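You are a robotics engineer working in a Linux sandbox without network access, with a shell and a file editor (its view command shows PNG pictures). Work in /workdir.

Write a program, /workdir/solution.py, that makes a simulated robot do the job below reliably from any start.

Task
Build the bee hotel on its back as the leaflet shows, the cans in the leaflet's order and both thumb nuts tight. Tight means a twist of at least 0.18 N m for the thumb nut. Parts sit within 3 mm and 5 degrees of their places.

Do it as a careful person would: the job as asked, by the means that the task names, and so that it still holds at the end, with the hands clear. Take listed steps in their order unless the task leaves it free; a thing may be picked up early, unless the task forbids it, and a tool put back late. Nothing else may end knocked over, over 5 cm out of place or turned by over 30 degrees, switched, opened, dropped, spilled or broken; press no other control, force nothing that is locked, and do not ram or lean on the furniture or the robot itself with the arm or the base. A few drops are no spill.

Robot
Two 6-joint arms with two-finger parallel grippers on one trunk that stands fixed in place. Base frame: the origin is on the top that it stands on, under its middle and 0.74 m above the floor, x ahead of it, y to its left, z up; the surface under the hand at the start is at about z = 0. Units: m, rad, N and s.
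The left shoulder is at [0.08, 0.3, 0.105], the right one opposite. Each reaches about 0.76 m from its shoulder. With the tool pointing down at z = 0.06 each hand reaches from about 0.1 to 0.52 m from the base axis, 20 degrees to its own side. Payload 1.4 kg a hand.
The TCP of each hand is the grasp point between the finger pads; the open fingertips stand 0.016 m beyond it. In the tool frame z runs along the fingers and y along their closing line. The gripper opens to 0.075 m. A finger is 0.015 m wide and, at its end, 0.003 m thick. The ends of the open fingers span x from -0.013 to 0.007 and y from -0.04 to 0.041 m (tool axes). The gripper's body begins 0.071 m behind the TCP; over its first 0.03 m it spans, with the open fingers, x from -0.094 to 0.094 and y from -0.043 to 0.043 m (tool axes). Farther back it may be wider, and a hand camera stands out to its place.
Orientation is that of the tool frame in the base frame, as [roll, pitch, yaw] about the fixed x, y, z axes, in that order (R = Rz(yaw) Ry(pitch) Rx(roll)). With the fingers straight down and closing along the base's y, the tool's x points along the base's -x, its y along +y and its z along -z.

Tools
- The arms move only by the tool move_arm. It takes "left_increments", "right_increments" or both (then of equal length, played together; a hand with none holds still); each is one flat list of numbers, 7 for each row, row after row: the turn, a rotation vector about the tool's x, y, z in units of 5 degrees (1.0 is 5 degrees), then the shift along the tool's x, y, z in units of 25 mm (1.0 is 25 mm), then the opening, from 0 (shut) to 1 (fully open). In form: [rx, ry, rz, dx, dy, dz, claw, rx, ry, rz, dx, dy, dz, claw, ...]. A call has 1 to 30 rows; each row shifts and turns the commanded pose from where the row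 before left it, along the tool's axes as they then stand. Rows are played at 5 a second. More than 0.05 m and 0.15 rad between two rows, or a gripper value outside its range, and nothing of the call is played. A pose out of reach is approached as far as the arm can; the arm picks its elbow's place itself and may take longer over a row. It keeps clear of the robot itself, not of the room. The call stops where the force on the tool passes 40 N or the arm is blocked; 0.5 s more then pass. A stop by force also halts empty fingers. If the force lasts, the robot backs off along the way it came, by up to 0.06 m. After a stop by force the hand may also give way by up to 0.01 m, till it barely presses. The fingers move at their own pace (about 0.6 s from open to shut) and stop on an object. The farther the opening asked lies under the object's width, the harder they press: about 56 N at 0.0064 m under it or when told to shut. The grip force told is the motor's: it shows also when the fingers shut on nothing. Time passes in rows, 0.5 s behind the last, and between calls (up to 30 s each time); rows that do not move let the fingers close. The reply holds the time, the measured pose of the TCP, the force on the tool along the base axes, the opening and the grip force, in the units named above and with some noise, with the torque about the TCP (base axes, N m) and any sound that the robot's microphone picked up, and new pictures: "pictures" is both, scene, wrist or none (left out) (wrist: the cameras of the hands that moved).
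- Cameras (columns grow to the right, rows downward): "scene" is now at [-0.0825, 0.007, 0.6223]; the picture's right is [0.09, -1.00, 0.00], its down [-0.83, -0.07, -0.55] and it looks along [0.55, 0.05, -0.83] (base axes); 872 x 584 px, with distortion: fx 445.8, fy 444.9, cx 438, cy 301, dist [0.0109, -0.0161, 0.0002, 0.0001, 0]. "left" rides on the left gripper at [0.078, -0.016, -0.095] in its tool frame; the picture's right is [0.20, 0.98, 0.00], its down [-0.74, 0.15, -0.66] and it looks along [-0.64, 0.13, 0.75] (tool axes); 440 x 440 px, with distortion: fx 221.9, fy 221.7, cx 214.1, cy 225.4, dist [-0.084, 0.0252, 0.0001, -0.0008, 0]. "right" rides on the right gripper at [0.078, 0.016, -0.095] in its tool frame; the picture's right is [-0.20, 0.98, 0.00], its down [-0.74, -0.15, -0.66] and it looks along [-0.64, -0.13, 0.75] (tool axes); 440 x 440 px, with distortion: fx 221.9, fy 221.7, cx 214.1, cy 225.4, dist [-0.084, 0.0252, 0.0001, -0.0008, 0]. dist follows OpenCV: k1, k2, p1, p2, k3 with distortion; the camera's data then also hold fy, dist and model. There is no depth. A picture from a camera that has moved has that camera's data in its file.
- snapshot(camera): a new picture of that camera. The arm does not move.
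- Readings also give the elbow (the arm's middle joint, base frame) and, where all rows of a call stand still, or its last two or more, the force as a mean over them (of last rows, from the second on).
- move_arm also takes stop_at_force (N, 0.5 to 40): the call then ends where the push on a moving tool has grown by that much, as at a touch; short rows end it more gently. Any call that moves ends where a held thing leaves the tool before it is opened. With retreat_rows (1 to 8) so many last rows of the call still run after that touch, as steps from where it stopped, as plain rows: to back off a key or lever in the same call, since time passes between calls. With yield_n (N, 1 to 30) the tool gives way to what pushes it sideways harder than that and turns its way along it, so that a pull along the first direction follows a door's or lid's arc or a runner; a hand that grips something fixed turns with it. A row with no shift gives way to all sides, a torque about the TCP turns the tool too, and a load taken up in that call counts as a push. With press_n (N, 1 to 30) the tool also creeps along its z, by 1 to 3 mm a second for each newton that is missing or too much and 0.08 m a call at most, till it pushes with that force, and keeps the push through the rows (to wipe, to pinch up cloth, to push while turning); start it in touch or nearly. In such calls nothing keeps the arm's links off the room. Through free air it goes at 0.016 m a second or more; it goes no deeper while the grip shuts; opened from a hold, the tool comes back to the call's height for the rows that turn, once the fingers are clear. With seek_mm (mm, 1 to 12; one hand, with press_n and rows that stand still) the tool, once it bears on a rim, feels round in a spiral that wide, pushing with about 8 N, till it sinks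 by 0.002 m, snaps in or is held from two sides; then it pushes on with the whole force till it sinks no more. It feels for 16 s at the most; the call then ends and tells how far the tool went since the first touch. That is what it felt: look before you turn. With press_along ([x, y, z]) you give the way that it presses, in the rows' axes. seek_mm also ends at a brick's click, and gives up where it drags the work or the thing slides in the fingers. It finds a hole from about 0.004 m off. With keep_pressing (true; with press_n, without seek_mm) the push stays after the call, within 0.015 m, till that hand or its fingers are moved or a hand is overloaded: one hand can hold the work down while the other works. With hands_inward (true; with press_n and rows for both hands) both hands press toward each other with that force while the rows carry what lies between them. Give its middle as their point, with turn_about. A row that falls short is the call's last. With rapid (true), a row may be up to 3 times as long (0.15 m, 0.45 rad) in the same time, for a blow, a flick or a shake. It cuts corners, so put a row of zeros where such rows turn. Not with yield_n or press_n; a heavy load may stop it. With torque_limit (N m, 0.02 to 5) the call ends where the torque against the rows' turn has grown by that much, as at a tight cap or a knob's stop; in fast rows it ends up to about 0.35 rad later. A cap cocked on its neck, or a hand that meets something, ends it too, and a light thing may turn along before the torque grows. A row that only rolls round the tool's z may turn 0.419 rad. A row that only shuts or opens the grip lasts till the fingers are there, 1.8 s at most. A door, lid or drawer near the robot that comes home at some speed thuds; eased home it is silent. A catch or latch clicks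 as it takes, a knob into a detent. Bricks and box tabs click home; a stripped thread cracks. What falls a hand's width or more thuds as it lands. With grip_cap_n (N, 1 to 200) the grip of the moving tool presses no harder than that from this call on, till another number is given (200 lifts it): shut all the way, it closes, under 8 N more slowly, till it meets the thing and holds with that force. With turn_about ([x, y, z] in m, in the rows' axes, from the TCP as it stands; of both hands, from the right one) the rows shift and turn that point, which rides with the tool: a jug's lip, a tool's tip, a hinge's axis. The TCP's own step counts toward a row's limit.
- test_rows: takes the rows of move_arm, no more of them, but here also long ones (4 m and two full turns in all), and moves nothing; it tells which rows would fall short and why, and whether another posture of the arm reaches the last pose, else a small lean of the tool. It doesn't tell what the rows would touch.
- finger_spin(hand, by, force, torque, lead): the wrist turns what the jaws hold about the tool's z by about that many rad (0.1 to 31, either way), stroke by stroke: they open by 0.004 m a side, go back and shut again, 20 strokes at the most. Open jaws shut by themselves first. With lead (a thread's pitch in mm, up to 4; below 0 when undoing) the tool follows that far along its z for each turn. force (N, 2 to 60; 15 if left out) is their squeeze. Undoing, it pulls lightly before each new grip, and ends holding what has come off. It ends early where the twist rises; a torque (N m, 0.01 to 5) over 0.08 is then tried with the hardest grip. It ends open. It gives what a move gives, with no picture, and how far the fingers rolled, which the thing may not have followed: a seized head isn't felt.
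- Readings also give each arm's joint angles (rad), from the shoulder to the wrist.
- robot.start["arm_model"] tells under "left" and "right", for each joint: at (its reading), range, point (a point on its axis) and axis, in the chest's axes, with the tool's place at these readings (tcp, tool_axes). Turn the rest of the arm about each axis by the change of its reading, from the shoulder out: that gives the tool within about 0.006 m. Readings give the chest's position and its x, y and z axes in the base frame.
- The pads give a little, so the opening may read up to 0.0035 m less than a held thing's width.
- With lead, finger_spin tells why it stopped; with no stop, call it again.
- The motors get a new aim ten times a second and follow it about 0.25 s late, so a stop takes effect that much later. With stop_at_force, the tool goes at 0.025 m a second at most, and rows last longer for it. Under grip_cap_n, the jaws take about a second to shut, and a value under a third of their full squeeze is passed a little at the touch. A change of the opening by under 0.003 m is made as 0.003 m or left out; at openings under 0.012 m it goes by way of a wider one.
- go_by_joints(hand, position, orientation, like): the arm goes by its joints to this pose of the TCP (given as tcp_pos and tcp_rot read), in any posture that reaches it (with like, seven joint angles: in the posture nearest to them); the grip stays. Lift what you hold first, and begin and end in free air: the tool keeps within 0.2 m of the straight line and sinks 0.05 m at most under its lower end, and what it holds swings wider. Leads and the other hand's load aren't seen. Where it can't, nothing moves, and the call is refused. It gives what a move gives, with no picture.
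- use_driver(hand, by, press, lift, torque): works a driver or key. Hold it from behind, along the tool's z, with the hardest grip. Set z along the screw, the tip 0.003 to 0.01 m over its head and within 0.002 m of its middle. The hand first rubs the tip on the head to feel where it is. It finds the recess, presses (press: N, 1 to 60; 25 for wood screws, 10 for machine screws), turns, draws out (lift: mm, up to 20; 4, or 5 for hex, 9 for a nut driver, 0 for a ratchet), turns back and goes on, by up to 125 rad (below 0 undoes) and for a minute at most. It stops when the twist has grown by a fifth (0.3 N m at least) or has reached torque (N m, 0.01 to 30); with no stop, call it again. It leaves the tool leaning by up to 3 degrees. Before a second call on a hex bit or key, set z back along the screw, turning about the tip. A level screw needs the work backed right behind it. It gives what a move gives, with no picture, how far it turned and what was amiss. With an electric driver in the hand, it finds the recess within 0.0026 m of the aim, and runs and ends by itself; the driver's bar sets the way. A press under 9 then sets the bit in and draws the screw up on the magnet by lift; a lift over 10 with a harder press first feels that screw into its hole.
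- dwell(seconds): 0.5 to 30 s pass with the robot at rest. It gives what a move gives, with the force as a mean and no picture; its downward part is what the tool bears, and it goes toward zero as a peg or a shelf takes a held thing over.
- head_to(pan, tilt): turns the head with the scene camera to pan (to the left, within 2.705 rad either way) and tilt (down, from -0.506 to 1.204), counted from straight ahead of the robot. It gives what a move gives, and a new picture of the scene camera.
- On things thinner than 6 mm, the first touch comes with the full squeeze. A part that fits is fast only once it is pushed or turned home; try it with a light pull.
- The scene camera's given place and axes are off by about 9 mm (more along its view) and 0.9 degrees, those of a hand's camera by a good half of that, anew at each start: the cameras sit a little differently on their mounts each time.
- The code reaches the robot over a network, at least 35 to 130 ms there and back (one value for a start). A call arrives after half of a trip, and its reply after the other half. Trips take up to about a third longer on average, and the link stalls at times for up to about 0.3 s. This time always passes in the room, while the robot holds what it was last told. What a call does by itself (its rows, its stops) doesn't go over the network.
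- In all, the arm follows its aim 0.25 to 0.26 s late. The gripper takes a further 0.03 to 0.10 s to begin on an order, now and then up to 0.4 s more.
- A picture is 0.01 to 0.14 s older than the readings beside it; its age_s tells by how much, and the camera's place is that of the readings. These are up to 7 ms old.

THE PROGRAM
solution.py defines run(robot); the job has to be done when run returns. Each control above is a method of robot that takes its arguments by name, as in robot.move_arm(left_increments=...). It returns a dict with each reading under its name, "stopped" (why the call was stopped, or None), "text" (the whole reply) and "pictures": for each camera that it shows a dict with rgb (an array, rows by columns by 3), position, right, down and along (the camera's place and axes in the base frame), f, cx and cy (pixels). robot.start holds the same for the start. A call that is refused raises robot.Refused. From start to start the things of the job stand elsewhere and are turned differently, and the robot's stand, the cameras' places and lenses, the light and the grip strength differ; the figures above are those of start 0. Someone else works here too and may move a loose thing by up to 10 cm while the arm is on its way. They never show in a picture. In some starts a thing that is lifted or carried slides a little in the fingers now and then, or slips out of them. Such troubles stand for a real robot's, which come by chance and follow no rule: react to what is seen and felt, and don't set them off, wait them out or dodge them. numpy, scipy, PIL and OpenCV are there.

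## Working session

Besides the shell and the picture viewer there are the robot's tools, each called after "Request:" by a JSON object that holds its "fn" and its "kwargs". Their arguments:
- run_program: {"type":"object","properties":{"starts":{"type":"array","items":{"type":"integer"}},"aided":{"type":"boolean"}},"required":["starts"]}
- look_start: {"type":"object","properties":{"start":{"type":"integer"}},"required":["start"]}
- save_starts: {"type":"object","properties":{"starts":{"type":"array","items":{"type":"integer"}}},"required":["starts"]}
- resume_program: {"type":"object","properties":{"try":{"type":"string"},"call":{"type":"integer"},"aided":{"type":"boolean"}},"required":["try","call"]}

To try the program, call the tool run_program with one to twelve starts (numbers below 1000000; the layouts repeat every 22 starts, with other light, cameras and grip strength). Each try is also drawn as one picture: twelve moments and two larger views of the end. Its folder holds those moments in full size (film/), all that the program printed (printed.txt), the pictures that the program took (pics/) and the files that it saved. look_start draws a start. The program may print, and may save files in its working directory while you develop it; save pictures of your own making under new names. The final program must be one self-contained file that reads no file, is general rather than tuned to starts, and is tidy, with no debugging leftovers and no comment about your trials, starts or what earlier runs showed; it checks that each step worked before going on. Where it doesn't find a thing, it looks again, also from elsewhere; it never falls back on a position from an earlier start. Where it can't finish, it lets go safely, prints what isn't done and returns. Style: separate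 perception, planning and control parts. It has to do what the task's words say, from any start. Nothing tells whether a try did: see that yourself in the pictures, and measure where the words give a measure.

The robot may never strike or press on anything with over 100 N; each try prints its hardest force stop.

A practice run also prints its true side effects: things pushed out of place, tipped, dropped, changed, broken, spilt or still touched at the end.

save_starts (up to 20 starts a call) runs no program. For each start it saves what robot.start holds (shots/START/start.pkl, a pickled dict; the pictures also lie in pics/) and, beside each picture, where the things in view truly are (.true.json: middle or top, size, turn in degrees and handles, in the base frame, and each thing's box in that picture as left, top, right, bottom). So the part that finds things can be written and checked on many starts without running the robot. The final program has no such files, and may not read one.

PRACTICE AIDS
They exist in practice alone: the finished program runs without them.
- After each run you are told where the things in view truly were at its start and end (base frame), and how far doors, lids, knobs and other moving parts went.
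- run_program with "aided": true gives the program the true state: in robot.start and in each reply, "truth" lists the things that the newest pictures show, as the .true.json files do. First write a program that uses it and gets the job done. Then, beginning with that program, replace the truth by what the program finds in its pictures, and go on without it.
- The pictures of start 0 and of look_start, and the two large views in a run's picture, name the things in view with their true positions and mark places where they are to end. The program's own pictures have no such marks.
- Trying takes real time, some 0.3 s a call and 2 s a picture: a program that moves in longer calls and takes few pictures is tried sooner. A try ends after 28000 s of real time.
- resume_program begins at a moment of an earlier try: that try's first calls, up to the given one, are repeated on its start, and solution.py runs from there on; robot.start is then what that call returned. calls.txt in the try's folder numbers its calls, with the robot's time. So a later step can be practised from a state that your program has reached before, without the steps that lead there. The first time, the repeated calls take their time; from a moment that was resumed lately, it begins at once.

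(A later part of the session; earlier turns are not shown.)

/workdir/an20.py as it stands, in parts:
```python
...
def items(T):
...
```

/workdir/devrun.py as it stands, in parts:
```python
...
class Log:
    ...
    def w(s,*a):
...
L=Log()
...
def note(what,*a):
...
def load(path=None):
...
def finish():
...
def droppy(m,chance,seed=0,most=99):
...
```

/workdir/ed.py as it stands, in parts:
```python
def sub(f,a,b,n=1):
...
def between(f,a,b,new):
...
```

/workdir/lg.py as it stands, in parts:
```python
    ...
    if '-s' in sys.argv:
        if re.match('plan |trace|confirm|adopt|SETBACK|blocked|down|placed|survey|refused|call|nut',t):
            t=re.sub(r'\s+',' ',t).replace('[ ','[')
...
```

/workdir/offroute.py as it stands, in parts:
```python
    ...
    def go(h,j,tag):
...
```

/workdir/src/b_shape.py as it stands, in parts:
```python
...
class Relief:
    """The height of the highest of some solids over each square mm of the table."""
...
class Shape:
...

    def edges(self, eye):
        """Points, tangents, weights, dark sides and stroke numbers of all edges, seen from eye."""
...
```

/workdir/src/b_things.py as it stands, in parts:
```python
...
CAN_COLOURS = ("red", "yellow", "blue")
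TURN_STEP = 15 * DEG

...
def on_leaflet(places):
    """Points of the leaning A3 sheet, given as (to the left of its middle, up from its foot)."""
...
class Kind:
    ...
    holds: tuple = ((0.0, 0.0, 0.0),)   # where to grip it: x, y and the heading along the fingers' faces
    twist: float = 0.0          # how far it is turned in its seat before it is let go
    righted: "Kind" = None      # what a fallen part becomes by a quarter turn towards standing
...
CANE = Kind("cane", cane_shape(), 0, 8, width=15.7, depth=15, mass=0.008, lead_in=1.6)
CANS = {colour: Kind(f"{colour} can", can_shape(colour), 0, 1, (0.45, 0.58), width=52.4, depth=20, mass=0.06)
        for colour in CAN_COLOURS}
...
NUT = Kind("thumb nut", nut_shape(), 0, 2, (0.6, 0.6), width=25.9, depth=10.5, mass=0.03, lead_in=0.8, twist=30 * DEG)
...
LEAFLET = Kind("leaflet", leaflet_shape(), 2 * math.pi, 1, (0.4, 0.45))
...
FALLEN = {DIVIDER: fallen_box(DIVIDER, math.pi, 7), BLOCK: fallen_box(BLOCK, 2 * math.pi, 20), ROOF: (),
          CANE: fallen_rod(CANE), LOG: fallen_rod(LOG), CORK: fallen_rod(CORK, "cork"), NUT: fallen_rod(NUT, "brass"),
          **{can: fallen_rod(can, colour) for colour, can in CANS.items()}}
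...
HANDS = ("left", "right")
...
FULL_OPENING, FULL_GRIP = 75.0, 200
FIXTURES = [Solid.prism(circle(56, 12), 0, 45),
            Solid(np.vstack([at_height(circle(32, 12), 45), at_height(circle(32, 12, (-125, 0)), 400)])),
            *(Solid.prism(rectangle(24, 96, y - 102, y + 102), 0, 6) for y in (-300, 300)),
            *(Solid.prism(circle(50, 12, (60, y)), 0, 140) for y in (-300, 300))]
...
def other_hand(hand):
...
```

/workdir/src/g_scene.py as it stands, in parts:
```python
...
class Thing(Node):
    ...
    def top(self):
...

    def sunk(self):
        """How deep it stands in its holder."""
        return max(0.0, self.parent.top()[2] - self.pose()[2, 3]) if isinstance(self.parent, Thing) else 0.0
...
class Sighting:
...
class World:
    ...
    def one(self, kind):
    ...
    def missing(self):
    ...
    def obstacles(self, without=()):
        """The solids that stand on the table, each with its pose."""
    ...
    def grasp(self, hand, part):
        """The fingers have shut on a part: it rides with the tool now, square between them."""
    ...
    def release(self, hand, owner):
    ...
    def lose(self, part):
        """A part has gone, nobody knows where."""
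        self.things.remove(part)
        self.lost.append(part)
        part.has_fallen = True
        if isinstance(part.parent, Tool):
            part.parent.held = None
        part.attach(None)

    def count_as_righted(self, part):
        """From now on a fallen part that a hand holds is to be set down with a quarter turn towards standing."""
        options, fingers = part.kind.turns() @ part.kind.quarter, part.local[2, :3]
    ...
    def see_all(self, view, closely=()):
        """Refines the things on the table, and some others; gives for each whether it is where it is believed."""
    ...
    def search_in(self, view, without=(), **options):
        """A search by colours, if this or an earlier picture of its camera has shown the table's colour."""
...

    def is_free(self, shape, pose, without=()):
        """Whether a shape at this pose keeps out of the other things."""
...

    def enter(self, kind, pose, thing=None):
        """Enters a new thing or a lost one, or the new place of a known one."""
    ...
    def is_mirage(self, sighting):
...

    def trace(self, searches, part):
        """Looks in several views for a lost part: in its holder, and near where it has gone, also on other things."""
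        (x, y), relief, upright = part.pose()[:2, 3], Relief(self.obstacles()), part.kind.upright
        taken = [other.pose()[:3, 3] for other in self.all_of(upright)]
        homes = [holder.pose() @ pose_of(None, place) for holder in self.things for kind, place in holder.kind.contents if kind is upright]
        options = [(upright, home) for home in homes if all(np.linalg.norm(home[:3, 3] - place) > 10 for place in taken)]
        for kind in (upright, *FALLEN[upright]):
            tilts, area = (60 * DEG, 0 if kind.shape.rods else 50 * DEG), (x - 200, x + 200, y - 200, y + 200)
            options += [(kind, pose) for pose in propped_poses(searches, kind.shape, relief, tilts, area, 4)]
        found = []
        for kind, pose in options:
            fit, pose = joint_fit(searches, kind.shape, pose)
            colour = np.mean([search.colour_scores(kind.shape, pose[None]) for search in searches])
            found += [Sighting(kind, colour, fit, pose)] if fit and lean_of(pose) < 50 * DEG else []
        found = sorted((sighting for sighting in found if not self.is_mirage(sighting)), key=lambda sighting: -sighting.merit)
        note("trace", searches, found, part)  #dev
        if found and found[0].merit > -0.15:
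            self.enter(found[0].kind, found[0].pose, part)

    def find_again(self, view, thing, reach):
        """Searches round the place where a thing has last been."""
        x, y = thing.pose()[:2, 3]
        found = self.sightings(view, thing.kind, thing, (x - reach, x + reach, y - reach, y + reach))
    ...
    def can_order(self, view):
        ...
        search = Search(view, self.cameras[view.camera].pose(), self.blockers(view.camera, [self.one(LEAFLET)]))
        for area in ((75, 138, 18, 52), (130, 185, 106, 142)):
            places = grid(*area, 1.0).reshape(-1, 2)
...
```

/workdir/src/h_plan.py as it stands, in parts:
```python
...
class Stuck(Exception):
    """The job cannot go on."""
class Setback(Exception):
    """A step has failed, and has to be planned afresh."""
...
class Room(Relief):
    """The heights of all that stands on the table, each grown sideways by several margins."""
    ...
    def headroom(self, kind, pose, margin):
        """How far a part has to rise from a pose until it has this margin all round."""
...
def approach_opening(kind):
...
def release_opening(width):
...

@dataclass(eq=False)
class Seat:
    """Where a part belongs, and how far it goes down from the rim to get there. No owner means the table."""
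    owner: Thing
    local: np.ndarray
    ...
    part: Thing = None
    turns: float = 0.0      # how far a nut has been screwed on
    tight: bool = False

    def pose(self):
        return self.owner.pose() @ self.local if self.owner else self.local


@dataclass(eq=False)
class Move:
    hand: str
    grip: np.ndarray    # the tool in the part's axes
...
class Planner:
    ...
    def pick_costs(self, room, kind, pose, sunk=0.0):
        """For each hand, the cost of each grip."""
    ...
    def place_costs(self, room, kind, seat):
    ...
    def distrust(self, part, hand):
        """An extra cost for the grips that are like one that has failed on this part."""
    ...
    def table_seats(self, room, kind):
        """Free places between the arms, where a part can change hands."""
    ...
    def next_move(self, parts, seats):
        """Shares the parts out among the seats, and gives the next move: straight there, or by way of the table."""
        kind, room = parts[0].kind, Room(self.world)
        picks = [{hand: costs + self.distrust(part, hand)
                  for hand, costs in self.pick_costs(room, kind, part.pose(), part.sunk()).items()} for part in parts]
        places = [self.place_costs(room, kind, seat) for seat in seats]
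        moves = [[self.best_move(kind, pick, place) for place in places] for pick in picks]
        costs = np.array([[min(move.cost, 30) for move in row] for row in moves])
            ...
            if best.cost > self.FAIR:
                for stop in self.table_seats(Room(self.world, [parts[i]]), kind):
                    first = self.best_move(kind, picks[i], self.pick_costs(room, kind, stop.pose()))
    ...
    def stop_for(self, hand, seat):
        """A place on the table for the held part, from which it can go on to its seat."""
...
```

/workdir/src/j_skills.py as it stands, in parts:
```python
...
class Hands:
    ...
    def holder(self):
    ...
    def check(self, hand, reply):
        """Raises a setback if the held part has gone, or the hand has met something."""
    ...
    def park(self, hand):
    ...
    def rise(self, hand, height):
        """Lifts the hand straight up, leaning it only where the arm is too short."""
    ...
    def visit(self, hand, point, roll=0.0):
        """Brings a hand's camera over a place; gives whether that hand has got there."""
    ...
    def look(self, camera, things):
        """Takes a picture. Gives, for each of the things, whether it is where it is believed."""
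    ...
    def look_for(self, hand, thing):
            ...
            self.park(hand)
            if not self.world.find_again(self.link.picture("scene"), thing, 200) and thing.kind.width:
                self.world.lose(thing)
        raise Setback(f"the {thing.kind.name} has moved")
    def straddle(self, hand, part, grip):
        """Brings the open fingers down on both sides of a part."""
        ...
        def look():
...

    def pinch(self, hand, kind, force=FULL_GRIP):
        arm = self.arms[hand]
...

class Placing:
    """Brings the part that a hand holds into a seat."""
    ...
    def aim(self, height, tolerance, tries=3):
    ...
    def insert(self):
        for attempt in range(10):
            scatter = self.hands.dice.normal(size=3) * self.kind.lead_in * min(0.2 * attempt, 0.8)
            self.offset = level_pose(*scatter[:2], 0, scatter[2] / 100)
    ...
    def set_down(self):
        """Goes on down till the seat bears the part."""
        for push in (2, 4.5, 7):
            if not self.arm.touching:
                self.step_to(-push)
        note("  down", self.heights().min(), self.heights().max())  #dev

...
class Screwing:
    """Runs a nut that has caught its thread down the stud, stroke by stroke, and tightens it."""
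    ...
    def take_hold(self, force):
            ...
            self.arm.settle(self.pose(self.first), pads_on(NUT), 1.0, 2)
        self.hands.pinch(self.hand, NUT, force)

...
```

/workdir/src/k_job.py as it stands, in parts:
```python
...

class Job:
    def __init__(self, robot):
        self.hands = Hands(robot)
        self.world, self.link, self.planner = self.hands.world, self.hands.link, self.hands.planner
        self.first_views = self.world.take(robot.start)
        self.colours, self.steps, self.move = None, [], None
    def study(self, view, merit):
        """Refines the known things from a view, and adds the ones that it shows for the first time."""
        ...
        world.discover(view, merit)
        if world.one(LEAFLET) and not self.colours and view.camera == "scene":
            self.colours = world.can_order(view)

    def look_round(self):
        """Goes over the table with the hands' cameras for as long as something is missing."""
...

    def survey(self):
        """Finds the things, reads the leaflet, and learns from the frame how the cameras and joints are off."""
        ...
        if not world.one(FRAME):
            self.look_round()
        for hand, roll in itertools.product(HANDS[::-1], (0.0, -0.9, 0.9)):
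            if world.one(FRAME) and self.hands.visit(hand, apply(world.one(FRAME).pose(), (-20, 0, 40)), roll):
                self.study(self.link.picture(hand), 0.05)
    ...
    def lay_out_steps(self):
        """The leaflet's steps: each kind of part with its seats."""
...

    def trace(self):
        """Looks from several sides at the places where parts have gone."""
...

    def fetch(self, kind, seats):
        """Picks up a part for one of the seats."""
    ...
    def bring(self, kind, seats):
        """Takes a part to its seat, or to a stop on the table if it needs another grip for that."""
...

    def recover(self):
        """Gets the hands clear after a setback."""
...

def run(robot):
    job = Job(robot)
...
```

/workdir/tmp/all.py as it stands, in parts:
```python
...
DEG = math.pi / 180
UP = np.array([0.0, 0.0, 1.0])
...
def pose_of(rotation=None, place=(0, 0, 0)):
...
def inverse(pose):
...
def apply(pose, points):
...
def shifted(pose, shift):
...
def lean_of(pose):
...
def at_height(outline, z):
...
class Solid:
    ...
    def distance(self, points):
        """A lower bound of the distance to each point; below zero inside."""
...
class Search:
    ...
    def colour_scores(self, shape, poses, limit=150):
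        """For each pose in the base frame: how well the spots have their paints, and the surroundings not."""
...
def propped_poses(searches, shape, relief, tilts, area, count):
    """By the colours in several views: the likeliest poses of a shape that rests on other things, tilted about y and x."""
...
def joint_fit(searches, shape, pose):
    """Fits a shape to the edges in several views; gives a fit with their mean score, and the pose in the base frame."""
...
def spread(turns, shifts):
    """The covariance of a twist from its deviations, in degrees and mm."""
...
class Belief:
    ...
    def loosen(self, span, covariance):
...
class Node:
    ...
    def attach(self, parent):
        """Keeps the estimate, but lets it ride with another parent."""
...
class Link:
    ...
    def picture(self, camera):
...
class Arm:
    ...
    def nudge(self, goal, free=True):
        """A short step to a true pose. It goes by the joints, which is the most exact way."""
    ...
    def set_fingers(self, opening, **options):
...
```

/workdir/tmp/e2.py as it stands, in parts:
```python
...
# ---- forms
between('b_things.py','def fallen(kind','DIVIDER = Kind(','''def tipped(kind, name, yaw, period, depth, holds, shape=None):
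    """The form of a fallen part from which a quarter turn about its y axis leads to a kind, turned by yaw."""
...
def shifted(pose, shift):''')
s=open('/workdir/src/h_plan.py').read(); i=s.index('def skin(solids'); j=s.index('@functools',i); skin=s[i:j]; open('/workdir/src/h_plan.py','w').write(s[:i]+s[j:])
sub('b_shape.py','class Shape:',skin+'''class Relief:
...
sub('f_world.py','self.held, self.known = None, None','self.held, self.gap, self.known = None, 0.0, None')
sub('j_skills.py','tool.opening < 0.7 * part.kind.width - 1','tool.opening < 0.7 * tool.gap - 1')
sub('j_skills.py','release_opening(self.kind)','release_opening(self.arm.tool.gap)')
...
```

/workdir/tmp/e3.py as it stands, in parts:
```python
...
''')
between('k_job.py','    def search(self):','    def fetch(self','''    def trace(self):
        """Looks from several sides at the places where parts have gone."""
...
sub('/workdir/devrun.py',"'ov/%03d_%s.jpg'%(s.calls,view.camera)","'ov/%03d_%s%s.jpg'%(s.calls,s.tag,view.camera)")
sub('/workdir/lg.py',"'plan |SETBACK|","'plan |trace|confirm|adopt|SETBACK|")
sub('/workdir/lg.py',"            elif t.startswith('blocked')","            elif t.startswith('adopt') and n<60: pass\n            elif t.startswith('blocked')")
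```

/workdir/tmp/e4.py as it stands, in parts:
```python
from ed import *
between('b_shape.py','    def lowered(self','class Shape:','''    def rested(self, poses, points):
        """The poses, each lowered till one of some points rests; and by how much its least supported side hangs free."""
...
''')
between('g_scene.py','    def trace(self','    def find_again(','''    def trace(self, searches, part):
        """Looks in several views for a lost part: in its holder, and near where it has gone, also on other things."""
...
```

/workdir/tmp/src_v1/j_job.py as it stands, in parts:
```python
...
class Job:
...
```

```bash
cd /workdir; cat > tmp/o3.py <<'EOF'
import glob,re,numpy as np,collections
np.set_printoptions(precision=1,suppress=True,linewidth=200)
D=collections.defaultdict(list)
for f in sorted(glob.glob('/workdir/runs/02[69]_*/log.txt')):
    k=None
    for l in open(f):
        t=l[12:].strip()
        if t.startswith('place '): k=t[6:t.index('(')].strip(); seat='clear' in t and float(t.split()[-1])>0.1
        if t.startswith('placed') and seat and t.count('True')>1:
            v=[float(x) for x in t[t.rindex('[')+1:-1].split()]; D[k].append(v)
for k,v in D.items():
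    v=np.array(v); s=np.linalg.norm(v[:,3:5],axis=1); print(k,len(v),'xy pct50/90/max',np.percentile(s,[50,90,100]),'z',np.percentile(v[:,5],[0,50,100]),'tilt',np.abs(v[:,:2]).max(),'yaw',np.abs(v[:,2]).max())
EOF
python3 tmp/o3.py; python3 lg.py 029_start23 395 432 "see.* can|enter" -v | grep -E "can|enter|settle|down|mv" | cut -c1-170 | head -70
```

```text
divider 53 xy pct50/90/max [0.6 1.4 2.3] z [-2.5  0.8  5.1] tilt 2.72 yaw 0.61
block 22 xy pct50/90/max [0.6 1.1 1.7] z [0.2 0.5 1.1] tilt 0.68 yaw 0.18
cane 168 xy pct50/90/max [0.6 1.1 2. ] z [-1.2  0.6  4.3] tilt 1.24 yaw 0.38
blue can 20 xy pct50/90/max [1.  1.7 2.2] z [-1.9 -0.5  1.1] tilt 0.74 yaw 0.27
yellow can 18 xy pct50/90/max [1.  2.4 3.1] z [-1.9 -0.6  0.2] tilt 0.93 yaw 0.16
red can 18 xy pct50/90/max [1.4 2.3 2.7] z [-1.3 -0.5 -0. ] tilt 0.89 yaw 0.22
cork 36 xy pct50/90/max [0.9 1.5 3. ] z [-0.4  1.1  2.8] tilt 0.86 yaw 0.68
log 18 xy pct50/90/max [0.8 1.9 2.3] z [-2.5 -1.1  0.1] tilt 1.41 yaw 0.19
roof 18 xy pct50/90/max [0.6 1.1 2. ] z [-0.4  0.3  1.2] tilt 0.3 yaw 0.63
thumb nut 35 xy pct50/90/max [0.6 1.3 1.8] z [-1.1  0.8  2. ] tilt 0.98 yaw 0.34
395 mv l d [ 0.11 0.72 4.14 -4.52 0.11 -0.21] err [-0.02 -0.12 0.07 -0.06 0.11 0.04] bias [-0.04 -0.04 0.03 -0.01 -0.01 -0.02] F [0.6, 0.1, 0.6] 
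395 settle 0.11 -0.10 
396 see left yellow can 0.71 s1 n87 [-0.01 0.02 -0.02 | 0.2 0.1 -0.0] 
396 pick yellow can left [True] (272.9 381.6 -0.0 y-0.0 l0.0) pitch 12.00 
397 mv l d [-0.01 0.58 4.55 -5.26 0.03 0.02] err [ 0.02 0.02 0.06 -0.21 0.03 0.04] bias [-0.04 -0.04 0.03 -0.01 -0.01 -0.02] F [0.3, -0.4, 0.8] 
398 mv l d [-0.03 0.18 0.86 -1.15 0. 0.07] err [ 0.03 -0.19 0.14 -0.11 0.01 0.08] bias [-0.04 -0.05 0.04 -0.02 -0. -0.02] F [0.4, 0.8, 1.1] 
398 settle 0.13 -0.06 
400 mv l d [ 0.04 -0.64 -2.86 3.45 -0.04 0.01] err [-0.01 0.06 0.05 0.23 -0.08 0.03] bias [-0.04 -0.05 0.04 -0.02 -0. -0.02] F [0.7, -0.7, -1.5] 
401 see left yellow can 0.65 s2 n79 [0.03 -0.27 -0.02 | 0.3 0.1 0.7] 
401 place yellow can (297.5 -1.2 9.5 y-0.9 l0.1) clear 70.00 
402 mv l d [ 73.18 36.84 -60.1 23.44 -1.49 -2.76] err [ 0.18 -0. 0.39 -0.63 0.07 -0.02] bias [-0.04 -0.05 0.04 -0.02 -0. -0.02] F [0.3, -0.9, 0.4] 
403 see left yellow can 0.68 s1 n79 [-0.13 0.18 -0.00 | -0.2 -0.2 -0.0] 
404 mv l d [ 0.18 -0.83 2.82 -2.49 0.19 0.14] err [ 0.1 -0.1 0.15 -0.22 -0.05 0.18] bias [-0.03 -0.06 0.05 -0.04 -0.01 -0. ] F [1.4, -2.7, 0.7] 
404 settle 0.77 0.06 
405 see left yellow can 0.67 s0 n79 [-0.04 0.09 0.00 | -0.1 -0.1 0.0] 
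406 mv l d [ 0.13 -1.33 7.53 -6.43 0.02 0.19] err [ 0.15 0.08 0.04 -0.18 0.13 0.21] bias [-0.03 -0.06 0.05 -0.04 -0.01 -0. ] F [1.1, -1.9, 0.8] 
407 see left yellow can 0.70 s0 n79 [-0.02 0.05 0.00 | -0.1 -0.0 -0.0] 
408 mv l d [ 0.13 -0.15 1.86 -1.82 0.09 0.19] err [0.06 0.09 0.05 0.03 0.06 0.12] bias [-0.02 -0.05 0.06 -0.03 -0. 0.01] F [1.5, -2.4, 1.3] 
408 settle 0.55 0.80 
409 mv l d [ 0.08 -0.09 2.12 -1.86 0.11 0.14] err [-0.03 -0.04 -0.08 -0.02 -0.07 -0.25] bias [-0.02 -0.05 0.06 -0.03 -0. 0.01] F [1.2, 0.3, 0.0] 
409 enter 0.60 -0.61 
410 mv l d [-0.04 -0.12 1.28 -1.31 -0.19 -0.33] err [ 0.09 0.19 -0.41 0.33 0.09 -0.03] bias [-0.02 -0.05 0.06 -0.03 -0. 0.01] F [-0.6, 0.9, -1.3] 
410 enter 0.21 -0.60 
411 mv l d [ 0.01 0.23 1.96 -1.97 -0.02 -0.01] err [ 0.01 0.11 0.02 0.09 -0.02 -0.01] bias [-0.02 -0.05 0.06 -0.03 -0. 0.01] F [-0.5, 0.5, -0.6] 
411 enter 0.70 0.78 
412 mv l d [ 0.07 0.14 2.47 -2.39 -0.01 0.02] err [ 0.03 -0.18 0.27 -0.22 0. -0.02] bias [-0.02 -0.05 0.06 -0.03 -0. 0.01] F [0.6, 0.5, 0.0] 
412 enter 0.07 0.07 
413 mv l d [ 0.12 -0.1 2.57 -2.67 0.02 0.06] err [-0.01 0.02 0.11 -0.11 -0.14 -0.06] bias [-0.02 -0.05 0.06 -0.03 -0. 0.01] F [0.2, -0.7, -0.2] 
413 enter 0.13 0.36 
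414 mv l d [ 0.02 0.17 0.91 -1. 0.03 -0.14] err [ 0.06 0.06 0.16 -0.35 0.1 0.12] bias [-0.02 -0.05 0.06 -0.03 -0. 0.01] F [-0.2, -0.2, 3.2] 
414 enter 0.98 1.03 
415 mv l d [ 0.06 0.11 0.55 -0.79 0.03 0.2 ] err [-0.01 0.38 0.21 -0.5 -0.05 -0.09] bias [-0.02 -0.05 0.06 -0.03 -0. 0.01] F [1.2, -1.4, 5.0] 
415 down 0.57 0.57 
416 mv l d [-0. -0.01 -0.12 0.17 -0.07 -0. ] err [ 0.15 -0.02 -0.03 -0.12 0.09 0.15] bias [-0.02 -0.05 0.06 -0.03 -0. 0.01] F [-0.6, 0.5, -1.5] 
418 mv l d [-0.19 -0.08 -8.42 8.58 -0.09 -0.14] err [ 0. -0.05 -0.1 0.35 -0.03 -0.07] bias [-0.02 -0.05 0.06 -0.03 -0. 0.01] F [-0.6, 0.7, -1.1] 
419 see left yellow can 0.75 s3 n69 [0.07 0.81 0.02 | -0.9 0.5 -1.4] 
420 see scene red can 0.73 s0 n88 [0.01 0.01 0.00 | 0.0 -0.0 -0.0] 
420 plan red can right 5.57 direct 
422 mv l d [-117.11 -21.77 13.97 19.35 -0.86 -6.21] err [ 0.1 0.44 -0.21 0.1 -0.27 -0.08] bias [-0.02 -0.05 0.06 -0.03 -0. 0.01] F [1.0, 1.1, 0.7] 
425 mv r d [150.57 12.97 2.59 -49.21 -12.05 -15.72] err [ 0.2 0.32 -0.22 0.17 0.03 -0.07] bias [-0. -0.04 0.02 -0.02 -0.02 -0.01] F [-0.6, 0.9, 2.1] 
426 see right red can 0.53 s2 n87 [0.12 -0.05 -0.06 | 0.8 1.1 0.4] 
426 see right red can 0.62 s2 n87 [-0.02 -0.08 -0.02 | 0.7 3.3 -1.5] loose 1 
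426 see right red can 0.62 s2 n87 [-0.65 -0.11 -0.08 | 0.7 3.2 -2.4] loose 3 
426 pick red can right [True] (77.1 135.7 -0.2 y0.0 l0.1) pitch 35.00 
427 mv r d [ 0.2 0.86 3.4 -4.13 0.12 -0.13] err [ 0.02 -0.25 0.27 -0.31 0.07 0.04] bias [-0. -0.05 0.04 -0.05 -0.01 -0.01] F [-0.2, 1.9, 0.3] 
427 settle 0.24 -0.67 
428 see right red can 0.49 s3 n87 [-0.06 0.01 0.01 | 0.1 0.2 -0.8] 
428 see right red can 0.58 s2 n87 [-0.15 0.01 0.01 | -0.9 2.5 -1.6] loose 1 
428 see right red can 0.56 s1 n87 [-0.49 0.07 0.00 | -0.3 0.8 -1.8] loose 3 
428 pick red can right [True] (77.1 135.7 -0.2 y0.0 l0.1) pitch 35.00 
429 mv r d [ 0.08 0.8 4.19 -5.2 0.17 0.15] err [ 0.08 -0.14 0.14 -0.06 0.07 0.02] bias [-0. -0.05 0.04 -0.05 -0.01 -0.01] F [0.6, 1.1, 0.8] 
430 mv r d [ 0.1 0.04 0.8 -0.92 0.16 0.03] err [ 0.07 0.07 0.48 -0.62 0.15 0.01] bias [ 0.01 -0.05 0.15 -0.26 0. -0.01] F [0.8, 0.4, 1.5] 
430 settle 0.36 2.10 
432 mv r d [-0.1 -0.78 -2.46 3.2 -0.05 -0.06] err [ 0.16 0.26 -0.19 0.1 0.02 0.05] bias [ 0.01 -0.05 0.15 -0.26 0. -0.01] F [-0.5, 0.5, -1.1]
```

```bash
cd /workdir; cat > tmp/e1.py <<'EOF'
from ed import *
# things
sub('b_things.py','''    twist: float = 0.0 ''','''    roomy: bool = False         # whether its seat leaves it room to stand off its place
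    twist: float = 0.0 ''')
sub('b_things.py','width=52.4, depth=20, mass=0.06)','width=52.4, depth=20, mass=0.06, roomy=True)')
# scene
between('g_scene.py','\n    def sunk(self)','\n\n@dataclass\nclass Sighting','')
sub('g_scene.py','''        self.things.remove(part)
        self.lost.append(part)
        part.has_fallen = True
        if isinstance(part.parent, Tool):
            part.parent.held = None
        part.attach(None)
''','''        self.things.remove(part)
        self.lost.append(part)
        part.fitted, part.has_fallen = False, True
        if isinstance(part.parent, Tool):
            part.parent.held = None
        else:
            self.mirages.append((part.kind, part.pose()[:3, 3]))
        part.attach(None)
''')
between('g_scene.py','    def is_free(','    def enter(','''    def clearance(self, points, without):
        """How far some points stay out of the things and the robot's post."""
        others = [(solid, np.eye(4)) for solid in FIXTURES[:2]]
        others += [(solid, thing.pose()) for thing in self.things if thing not in without and thing.kind is not LEAFLET
                   for solid in thing.kind.shape.solids]
        return min(solid.distance(apply(inverse(place), points)).min() for solid, place in others)

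    def is_free(self, shape, pose, without=()):
        """Whether a shape has room on the table at this pose."""
        return self.clearance(at_height(apply(pose, shape.cores())[:, :2], 5), without) > 6

''')
sub('b_shape.py','''    def edges(self, eye):''','''    def cores(self):
        return np.array([solid.centre for solid in self.solids])

    def edges(self, eye):''')
between('g_scene.py','    def trace(','    def find_again(','''    def trace(self, searches, part):
        """Seeks a part in several views: where it is believed, in its holder, and round about, also on other things."""
        (x, y), relief, upright = part.pose()[:2, 3], Relief(self.obstacles([part])), part.kind.upright
        options = [(part.kind, part.pose())] + [(upright, holder.pose() @ pose_of(None, place)) for holder in self.things
                                                for kind, place in holder.kind.contents if kind is upright]
        for kind in (upright, *FALLEN[upright]):
            tilts, area = (60 * DEG, 0 if kind.shape.rods else 50 * DEG), (x - 200, x + 200, y - 200, y + 200)
            options += [(kind, pose) for pose in propped_poses(searches, kind.shape, relief, tilts, area, 4)]
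        found = []
        for kind, pose in options:
            fit, pose = joint_fit(searches, kind.shape, pose)
            if fit and lean_of(pose) < 50 * DEG and self.clearance(apply(pose, kind.shape.cores()), [part]) > 0:
                colour = np.mean([search.colour_scores(kind.shape, pose[None]) for search in searches])
                found.append(Sighting(kind, colour, fit, pose))
        found = sorted((sighting for sighting in found if not self.is_mirage(sighting)), key=lambda sighting: -sighting.merit)
        note("trace", searches, found, part)  #dev
        if found and found[0].merit > -0.05:
            self.enter(found[0].kind, found[0].pose, part)
        elif part in self.things:
            self.lose(part)

''')
# plan
sub('h_plan.py','''    turns: float = 0.0      # how far a nut has been screwed on
''','''    tries: int = 0          # how often its part has been put right, or screwed on
    turns: float = 0.0      # how far a nut has been screwed on
''')
sub('h_plan.py','''        return self.owner.pose() @ self.local if self.owner else self.local
''','''        return self.owner.pose() @ self.local if self.owner else self.local

    def offset(self):
        """How far its part stands off sideways."""
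        return np.linalg.norm(self.part.local[:2, 3] - self.local[:2, 3])
''')
sub('h_plan.py','''        kind, room = parts[0].kind, Room(self.world)
        picks = [{hand: costs + self.distrust(part, hand)
                  for hand, costs in self.pick_costs(room, kind, part.pose(), part.sunk()).items()} for part in parts]
        places = [self.place_costs(room, kind, seat) for seat in seats]
''','''        kind, room, cleared = parts[0].kind, Room(self.world), Room(self.world, parts)
        picks = [{hand: costs + self.distrust(part, hand) for hand, costs in
                  self.pick_costs(room, kind, part.pose(), cleared.headroom(kind, part.pose(), 1)).items()} for part in parts]
        places = [self.place_costs(cleared if len(parts) == 1 else room, kind, seat) for seat in seats]
''')
sub('h_plan.py','for stop in self.table_seats(Room(self.world, [parts[i]]), kind):','for stop in self.table_seats(Room(self.world, [parts[i]]), kind):')
# skills
between('j_skills.py','    def pinch(','class Placing','''    def pinch(self, hand, part, force=FULL_GRIP):
        arm, kind = self.arms[hand], part.kind
        arm.set_fingers(0, grip_cap_n=force)
        width = arm.tool.opening
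        note("width", width)  #dev
        if not -4 < width - kind.width < 2:
            arm.set_fingers(approach_opening(kind))
            if width < 0.3 * kind.width:
                self.world.lose(part)
            raise Setback(f"the fingers have missed the {kind.name}")

    def pick(self, hand, part, grip):
        self.straddle(hand, part, grip)
        self.pinch(hand, part)
        sunk, lineage = Room(self.world, [part]).headroom(part.kind, part.pose(), 1), part.lineage()
        self.world.grasp(hand, part)
        self.check(hand, self.rise(hand, sunk + 14))
        seen = self.look(hand, lineage)
        note("held", seen, inverse(part.local))  #dev

    def lay_down(self, hand):
        """Lowers the held part straight down till something bears it, and lets go."""
        arm = self.arms[hand]
        for _ in range(int(arm.tool.pose()[2, 3] / 5)):
            if not arm.touching:
                arm.nudge(shifted(arm.tool.pose(), -5 * UP), free=False)
        arm.set_fingers(release_opening(arm.tool.gap))
        self.world.release(hand, None)
        self.rise(hand, 50)


''')
sub('j_skills.py','self.hands.pinch(self.hand, NUT, force)','self.hands.pinch(self.hand, self.nut, force)')
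sub('j_skills.py','for attempt in range(10):\n            scatter = self.hands.dice.normal(size=3) * self.kind.lead_in * min(0.2 * attempt, 0.8)','for attempt in range(7):\n            scatter = self.hands.dice.normal(size=3) * self.kind.lead_in * min(0.25 * attempt, 0.8)')
sub('j_skills.py','''        """Goes on down till the seat bears the part."""
''','''        """Goes on down till the seat bears the part."""
        if self.kind.roomy and self.seat.owner:
            self.look()
            self.aim(1.5, 0.6)
''')
sub('j_skills.py','''            if not self.world.find_again(self.link.picture("scene"), thing, 200) and thing.kind.width:
''','''            if not self.world.find_again(self.link.picture("scene"), thing, 200) and thing.kind.width and thing in self.world.things:
''')
# job
between('k_job.py','    def trace(self)','    def fetch(','''    def examine(self, part):
        """Looks from several sides at the place where a part has gone or seems to be. Only these views can tell."""
        searches = []
        for hand, roll in itertools.product(HANDS, (-0.9, 0.9)):
            if self.hands.visit(hand, (*part.pose()[:2, 3], 70), roll):
                view = self.link.picture(hand)
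                self.world.see_all(view)
                searches.append(self.world.search_in(view, [part], ahead=2))
        for hand in HANDS:
            self.hands.park(hand)
        searches.append(self.world.search_in(self.link.picture("scene"), [part], ahead=2))
        self.world.trace([search for search in searches if search], part)

    def search_by(self, way):
        """Searches the table in some way, and examines each lost part that seems to turn up."""
        gone = {part: part.pose() for part in self.world.lost}
        way()
        for part, pose in gone.items():
            if part in self.world.things:
                self.examine(part)
            if part in self.world.lost:
                part.local = pose

    def search(self):
        """Looks for what is missing: from afar, where it has gone, and all over the table."""
        self.search_by(self.look_over)
        for part in list(self.world.lost):
            self.examine(part)
        self.search_by(self.look_round)
        if self.world.missing():
            self.world.mirages.clear()

''')
between('k_job.py','    def recover(self)','def run(robot)','''    def check_cans(self, seats):
        """The cans may shift as they are let go, or as the next one goes in: those that stand off count as loose again."""
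        cans = [seat.part for seat in seats]
        for can in cans:
            self.world.belief.loosen(can.span, spread(0.01, (2, 2, 0.01)))
        views = ((hand, roll) for hand, roll in itertools.product((self.move.hand, other_hand(self.move.hand)), (0.7, -0.7))
                 if self.hands.visit(hand, cans[1].top(), roll))
        for hand, _ in itertools.islice(views, 2):
            self.hands.look(hand, [seats[0].owner, *cans])
        note("cans", *[seat.offset() for seat in seats])  #dev
        for seat in seats:
            if seat.offset() > self.CAN_TOLERANCE and seat.tries < 3:
                seat.part.fitted, seat.tries = False, seat.tries + 1

    def seats(self):
        return [seat for _, seats in self.steps for seat in seats]

    def advance(self):
        """Does the next thing that the leaflet asks for."""
        for kind, seats in self.steps:
            if empty := [seat for seat in seats if not seat.part]:
                self.bring(kind, empty)
                cans = [seats[0] for other, seats in self.steps if other.roomy]
                if kind.roomy and all(seat.part for seat in cans):
                    self.check_cans(cans)
                return
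        note("checkpoint", self)  #dev
        self.move, seat = None, next(seat for seat in self.steps[-1][1] if not seat.tight)
        seat.tries += 1
        Screwing(self.hands, seat, (180 if seat.tries < 2 else 90 if seat.tries < 4 else 60) * DEG).run()

    def recover(self):
        """Gets the hands clear after a setback."""
        for hand, arm in self.hands.arms.items():
            if arm.tool.pose()[2, 3] < 125:
                self.hands.rise(hand, 35)
            if not arm.tool.held and arm.opening < 1:
                arm.set_fingers(40)

    def build(self):
        """Works till all is done, or till too many attempts in a row have brought it no further."""
        furthest, attempts = 0, 0
        while self.left_to_do():
            done = sum(bool(seat.part) + seat.tight for seat in self.seats())
            furthest, attempts = (done, 1) if done > furthest else (furthest, attempts + 1)
            if attempts > self.PATIENCE:
                raise Stuck("the work does not get on")
            try:
                self.advance()
            except Setback as setback:
                note("SETBACK", str(setback))  #dev
                print(f"Trying again: {setback}.")
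                self.planner.failed += [self.move] if self.move else []
                self.recover()
            for seat in self.seats():
                if seat.part and not seat.part.fitted:
                    seat.part, seat.turns = None, 0.0

    def withdraw(self):
        """Puts down what a hand still holds, and parks both arms."""
        hand = self.hands.holder()
        for attempt in range(4):
            try:
                self.recover()
                if self.hands.holder() and attempt < 2:
                    Placing(self.hands, hand, self.planner.stop_for(hand, self.move.seat)).run()
                if self.hands.holder():
                    self.hands.lay_down(hand)
                for each in HANDS:
                    self.hands.park(each)
                return
            except (Setback, Stuck) as trouble:
                print(f"While withdrawing: {trouble}.")

    def left_to_do(self):
        if not self.steps:
            return ["everything"]
        unplaced = [(kind, sum(not seat.part for seat in seats)) for kind, seats in self.steps]
        loose_nuts = sum(not seat.tight for seat in self.steps[-1][1])
        return ([f"{count} x {kind.name} to place" for kind, count in unplaced if count]
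                + [f"{loose_nuts} x thumb nut to tighten"] * bool(loose_nuts))


''')
sub('k_job.py','''class Job:
''','''class Job:
    PATIENCE = 12           # attempts in a row that may bring the work no further
    CAN_TOLERANCE = 2.1     # mm, which leaves room for the error of the estimate

''')
sub('k_job.py','''        if world.one(LEAFLET) and not self.colours and view.camera == "scene":
''','''        if world.one(LEAFLET) and not self.colours:
''')
sub('k_job.py','''        self.look_round()
        note("survey"''','''        self.look_round()
        self.read_leaflet()
        note("survey"''')
sub('k_job.py','''    def survey(self):''','''    def read_leaflet(self):
        """If no view so far has shown the order of the cans, looks at the leaflet's drawings from close by."""
        leaflet = self.world.one(LEAFLET)
        for drawing, hand, roll in itertools.product(CAN_DRAWINGS, HANDS, (0.0, 0.9, -0.9)):
            if leaflet and not self.colours and self.hands.visit(hand, apply(leaflet.pose(), on_leaflet(drawing[::2])), roll):
                self.study(self.link.picture(hand), 0.05)
                self.study(self.link.picture("scene"), 0.0)

    def survey(self):''')
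sub('g_scene.py','for area in ((75, 138, 18, 52), (130, 185, 106, 142)):','for area in CAN_DRAWINGS:')
sub('b_things.py','''TURN_STEP = 15''','''CAN_DRAWINGS = ((75, 138, 18, 52), (130, 185, 106, 142))    # the areas of the leaflet that show the cans in their places
TURN_STEP = 15''')
sub('/workdir/lg.py',"'plan |trace|confirm|","'plan |trace|cans|")
EOF
PYTHONPATH=. python3 tmp/e1.py; grep -n "sunk\|confirm" src/*.py
cat > tmp/droptest.py <<'EOF'
import sys; sys.path.insert(0,'/workdir')
import devrun, traceback, numpy as np
def run(robot):
    m=devrun.load(); L=devrun.L; m.print=lambda *a:None
    try:
        job=m.Job(robot); w=job.world; job.survey(); job.lay_out_steps()
        devrun.droppy(m,{**{k.name:0.4 for k in m.FALLEN},'cane':0.06,'cork':0.15,'roof':0.9,'block':0.6},int(robot.start['left_tcp_pos'][0]*1e6+robot.start['right_tcp_pos'][2]*1e7)+1)
        for s in job.steps[-1][1]: s.tight=True
        try: job.build()
        except m.Stuck as e: L.w('SETBACK stuck',e); print('stuck',L.calls,e,job.left_to_do())
        job.withdraw()
    except Exception: print(traceback.format_exc(-3,False)[-700:])
    devrun.finish()
EOF
python3 build.py dev; python3 offroute.py 033_start9
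```

```text
src/h_plan.py:161:    def pick_costs(self, room, kind, pose, sunk=0.0):
src/h_plan.py:165:        return {hand: self.costs(room, hand, poses, approach_opening(kind), max(sunk + 8, 22)) + slant for hand in HANDS}
src/j_skills.py:133:        sunk, lineage = Room(self.world, [part]).headroom(part.kind, part.pose(), 1), part.lineage()
src/j_skills.py:135:        self.check(hand, self.rise(hand, sunk + 14))
7 lines
033_start9  worst 0.3 t8
```

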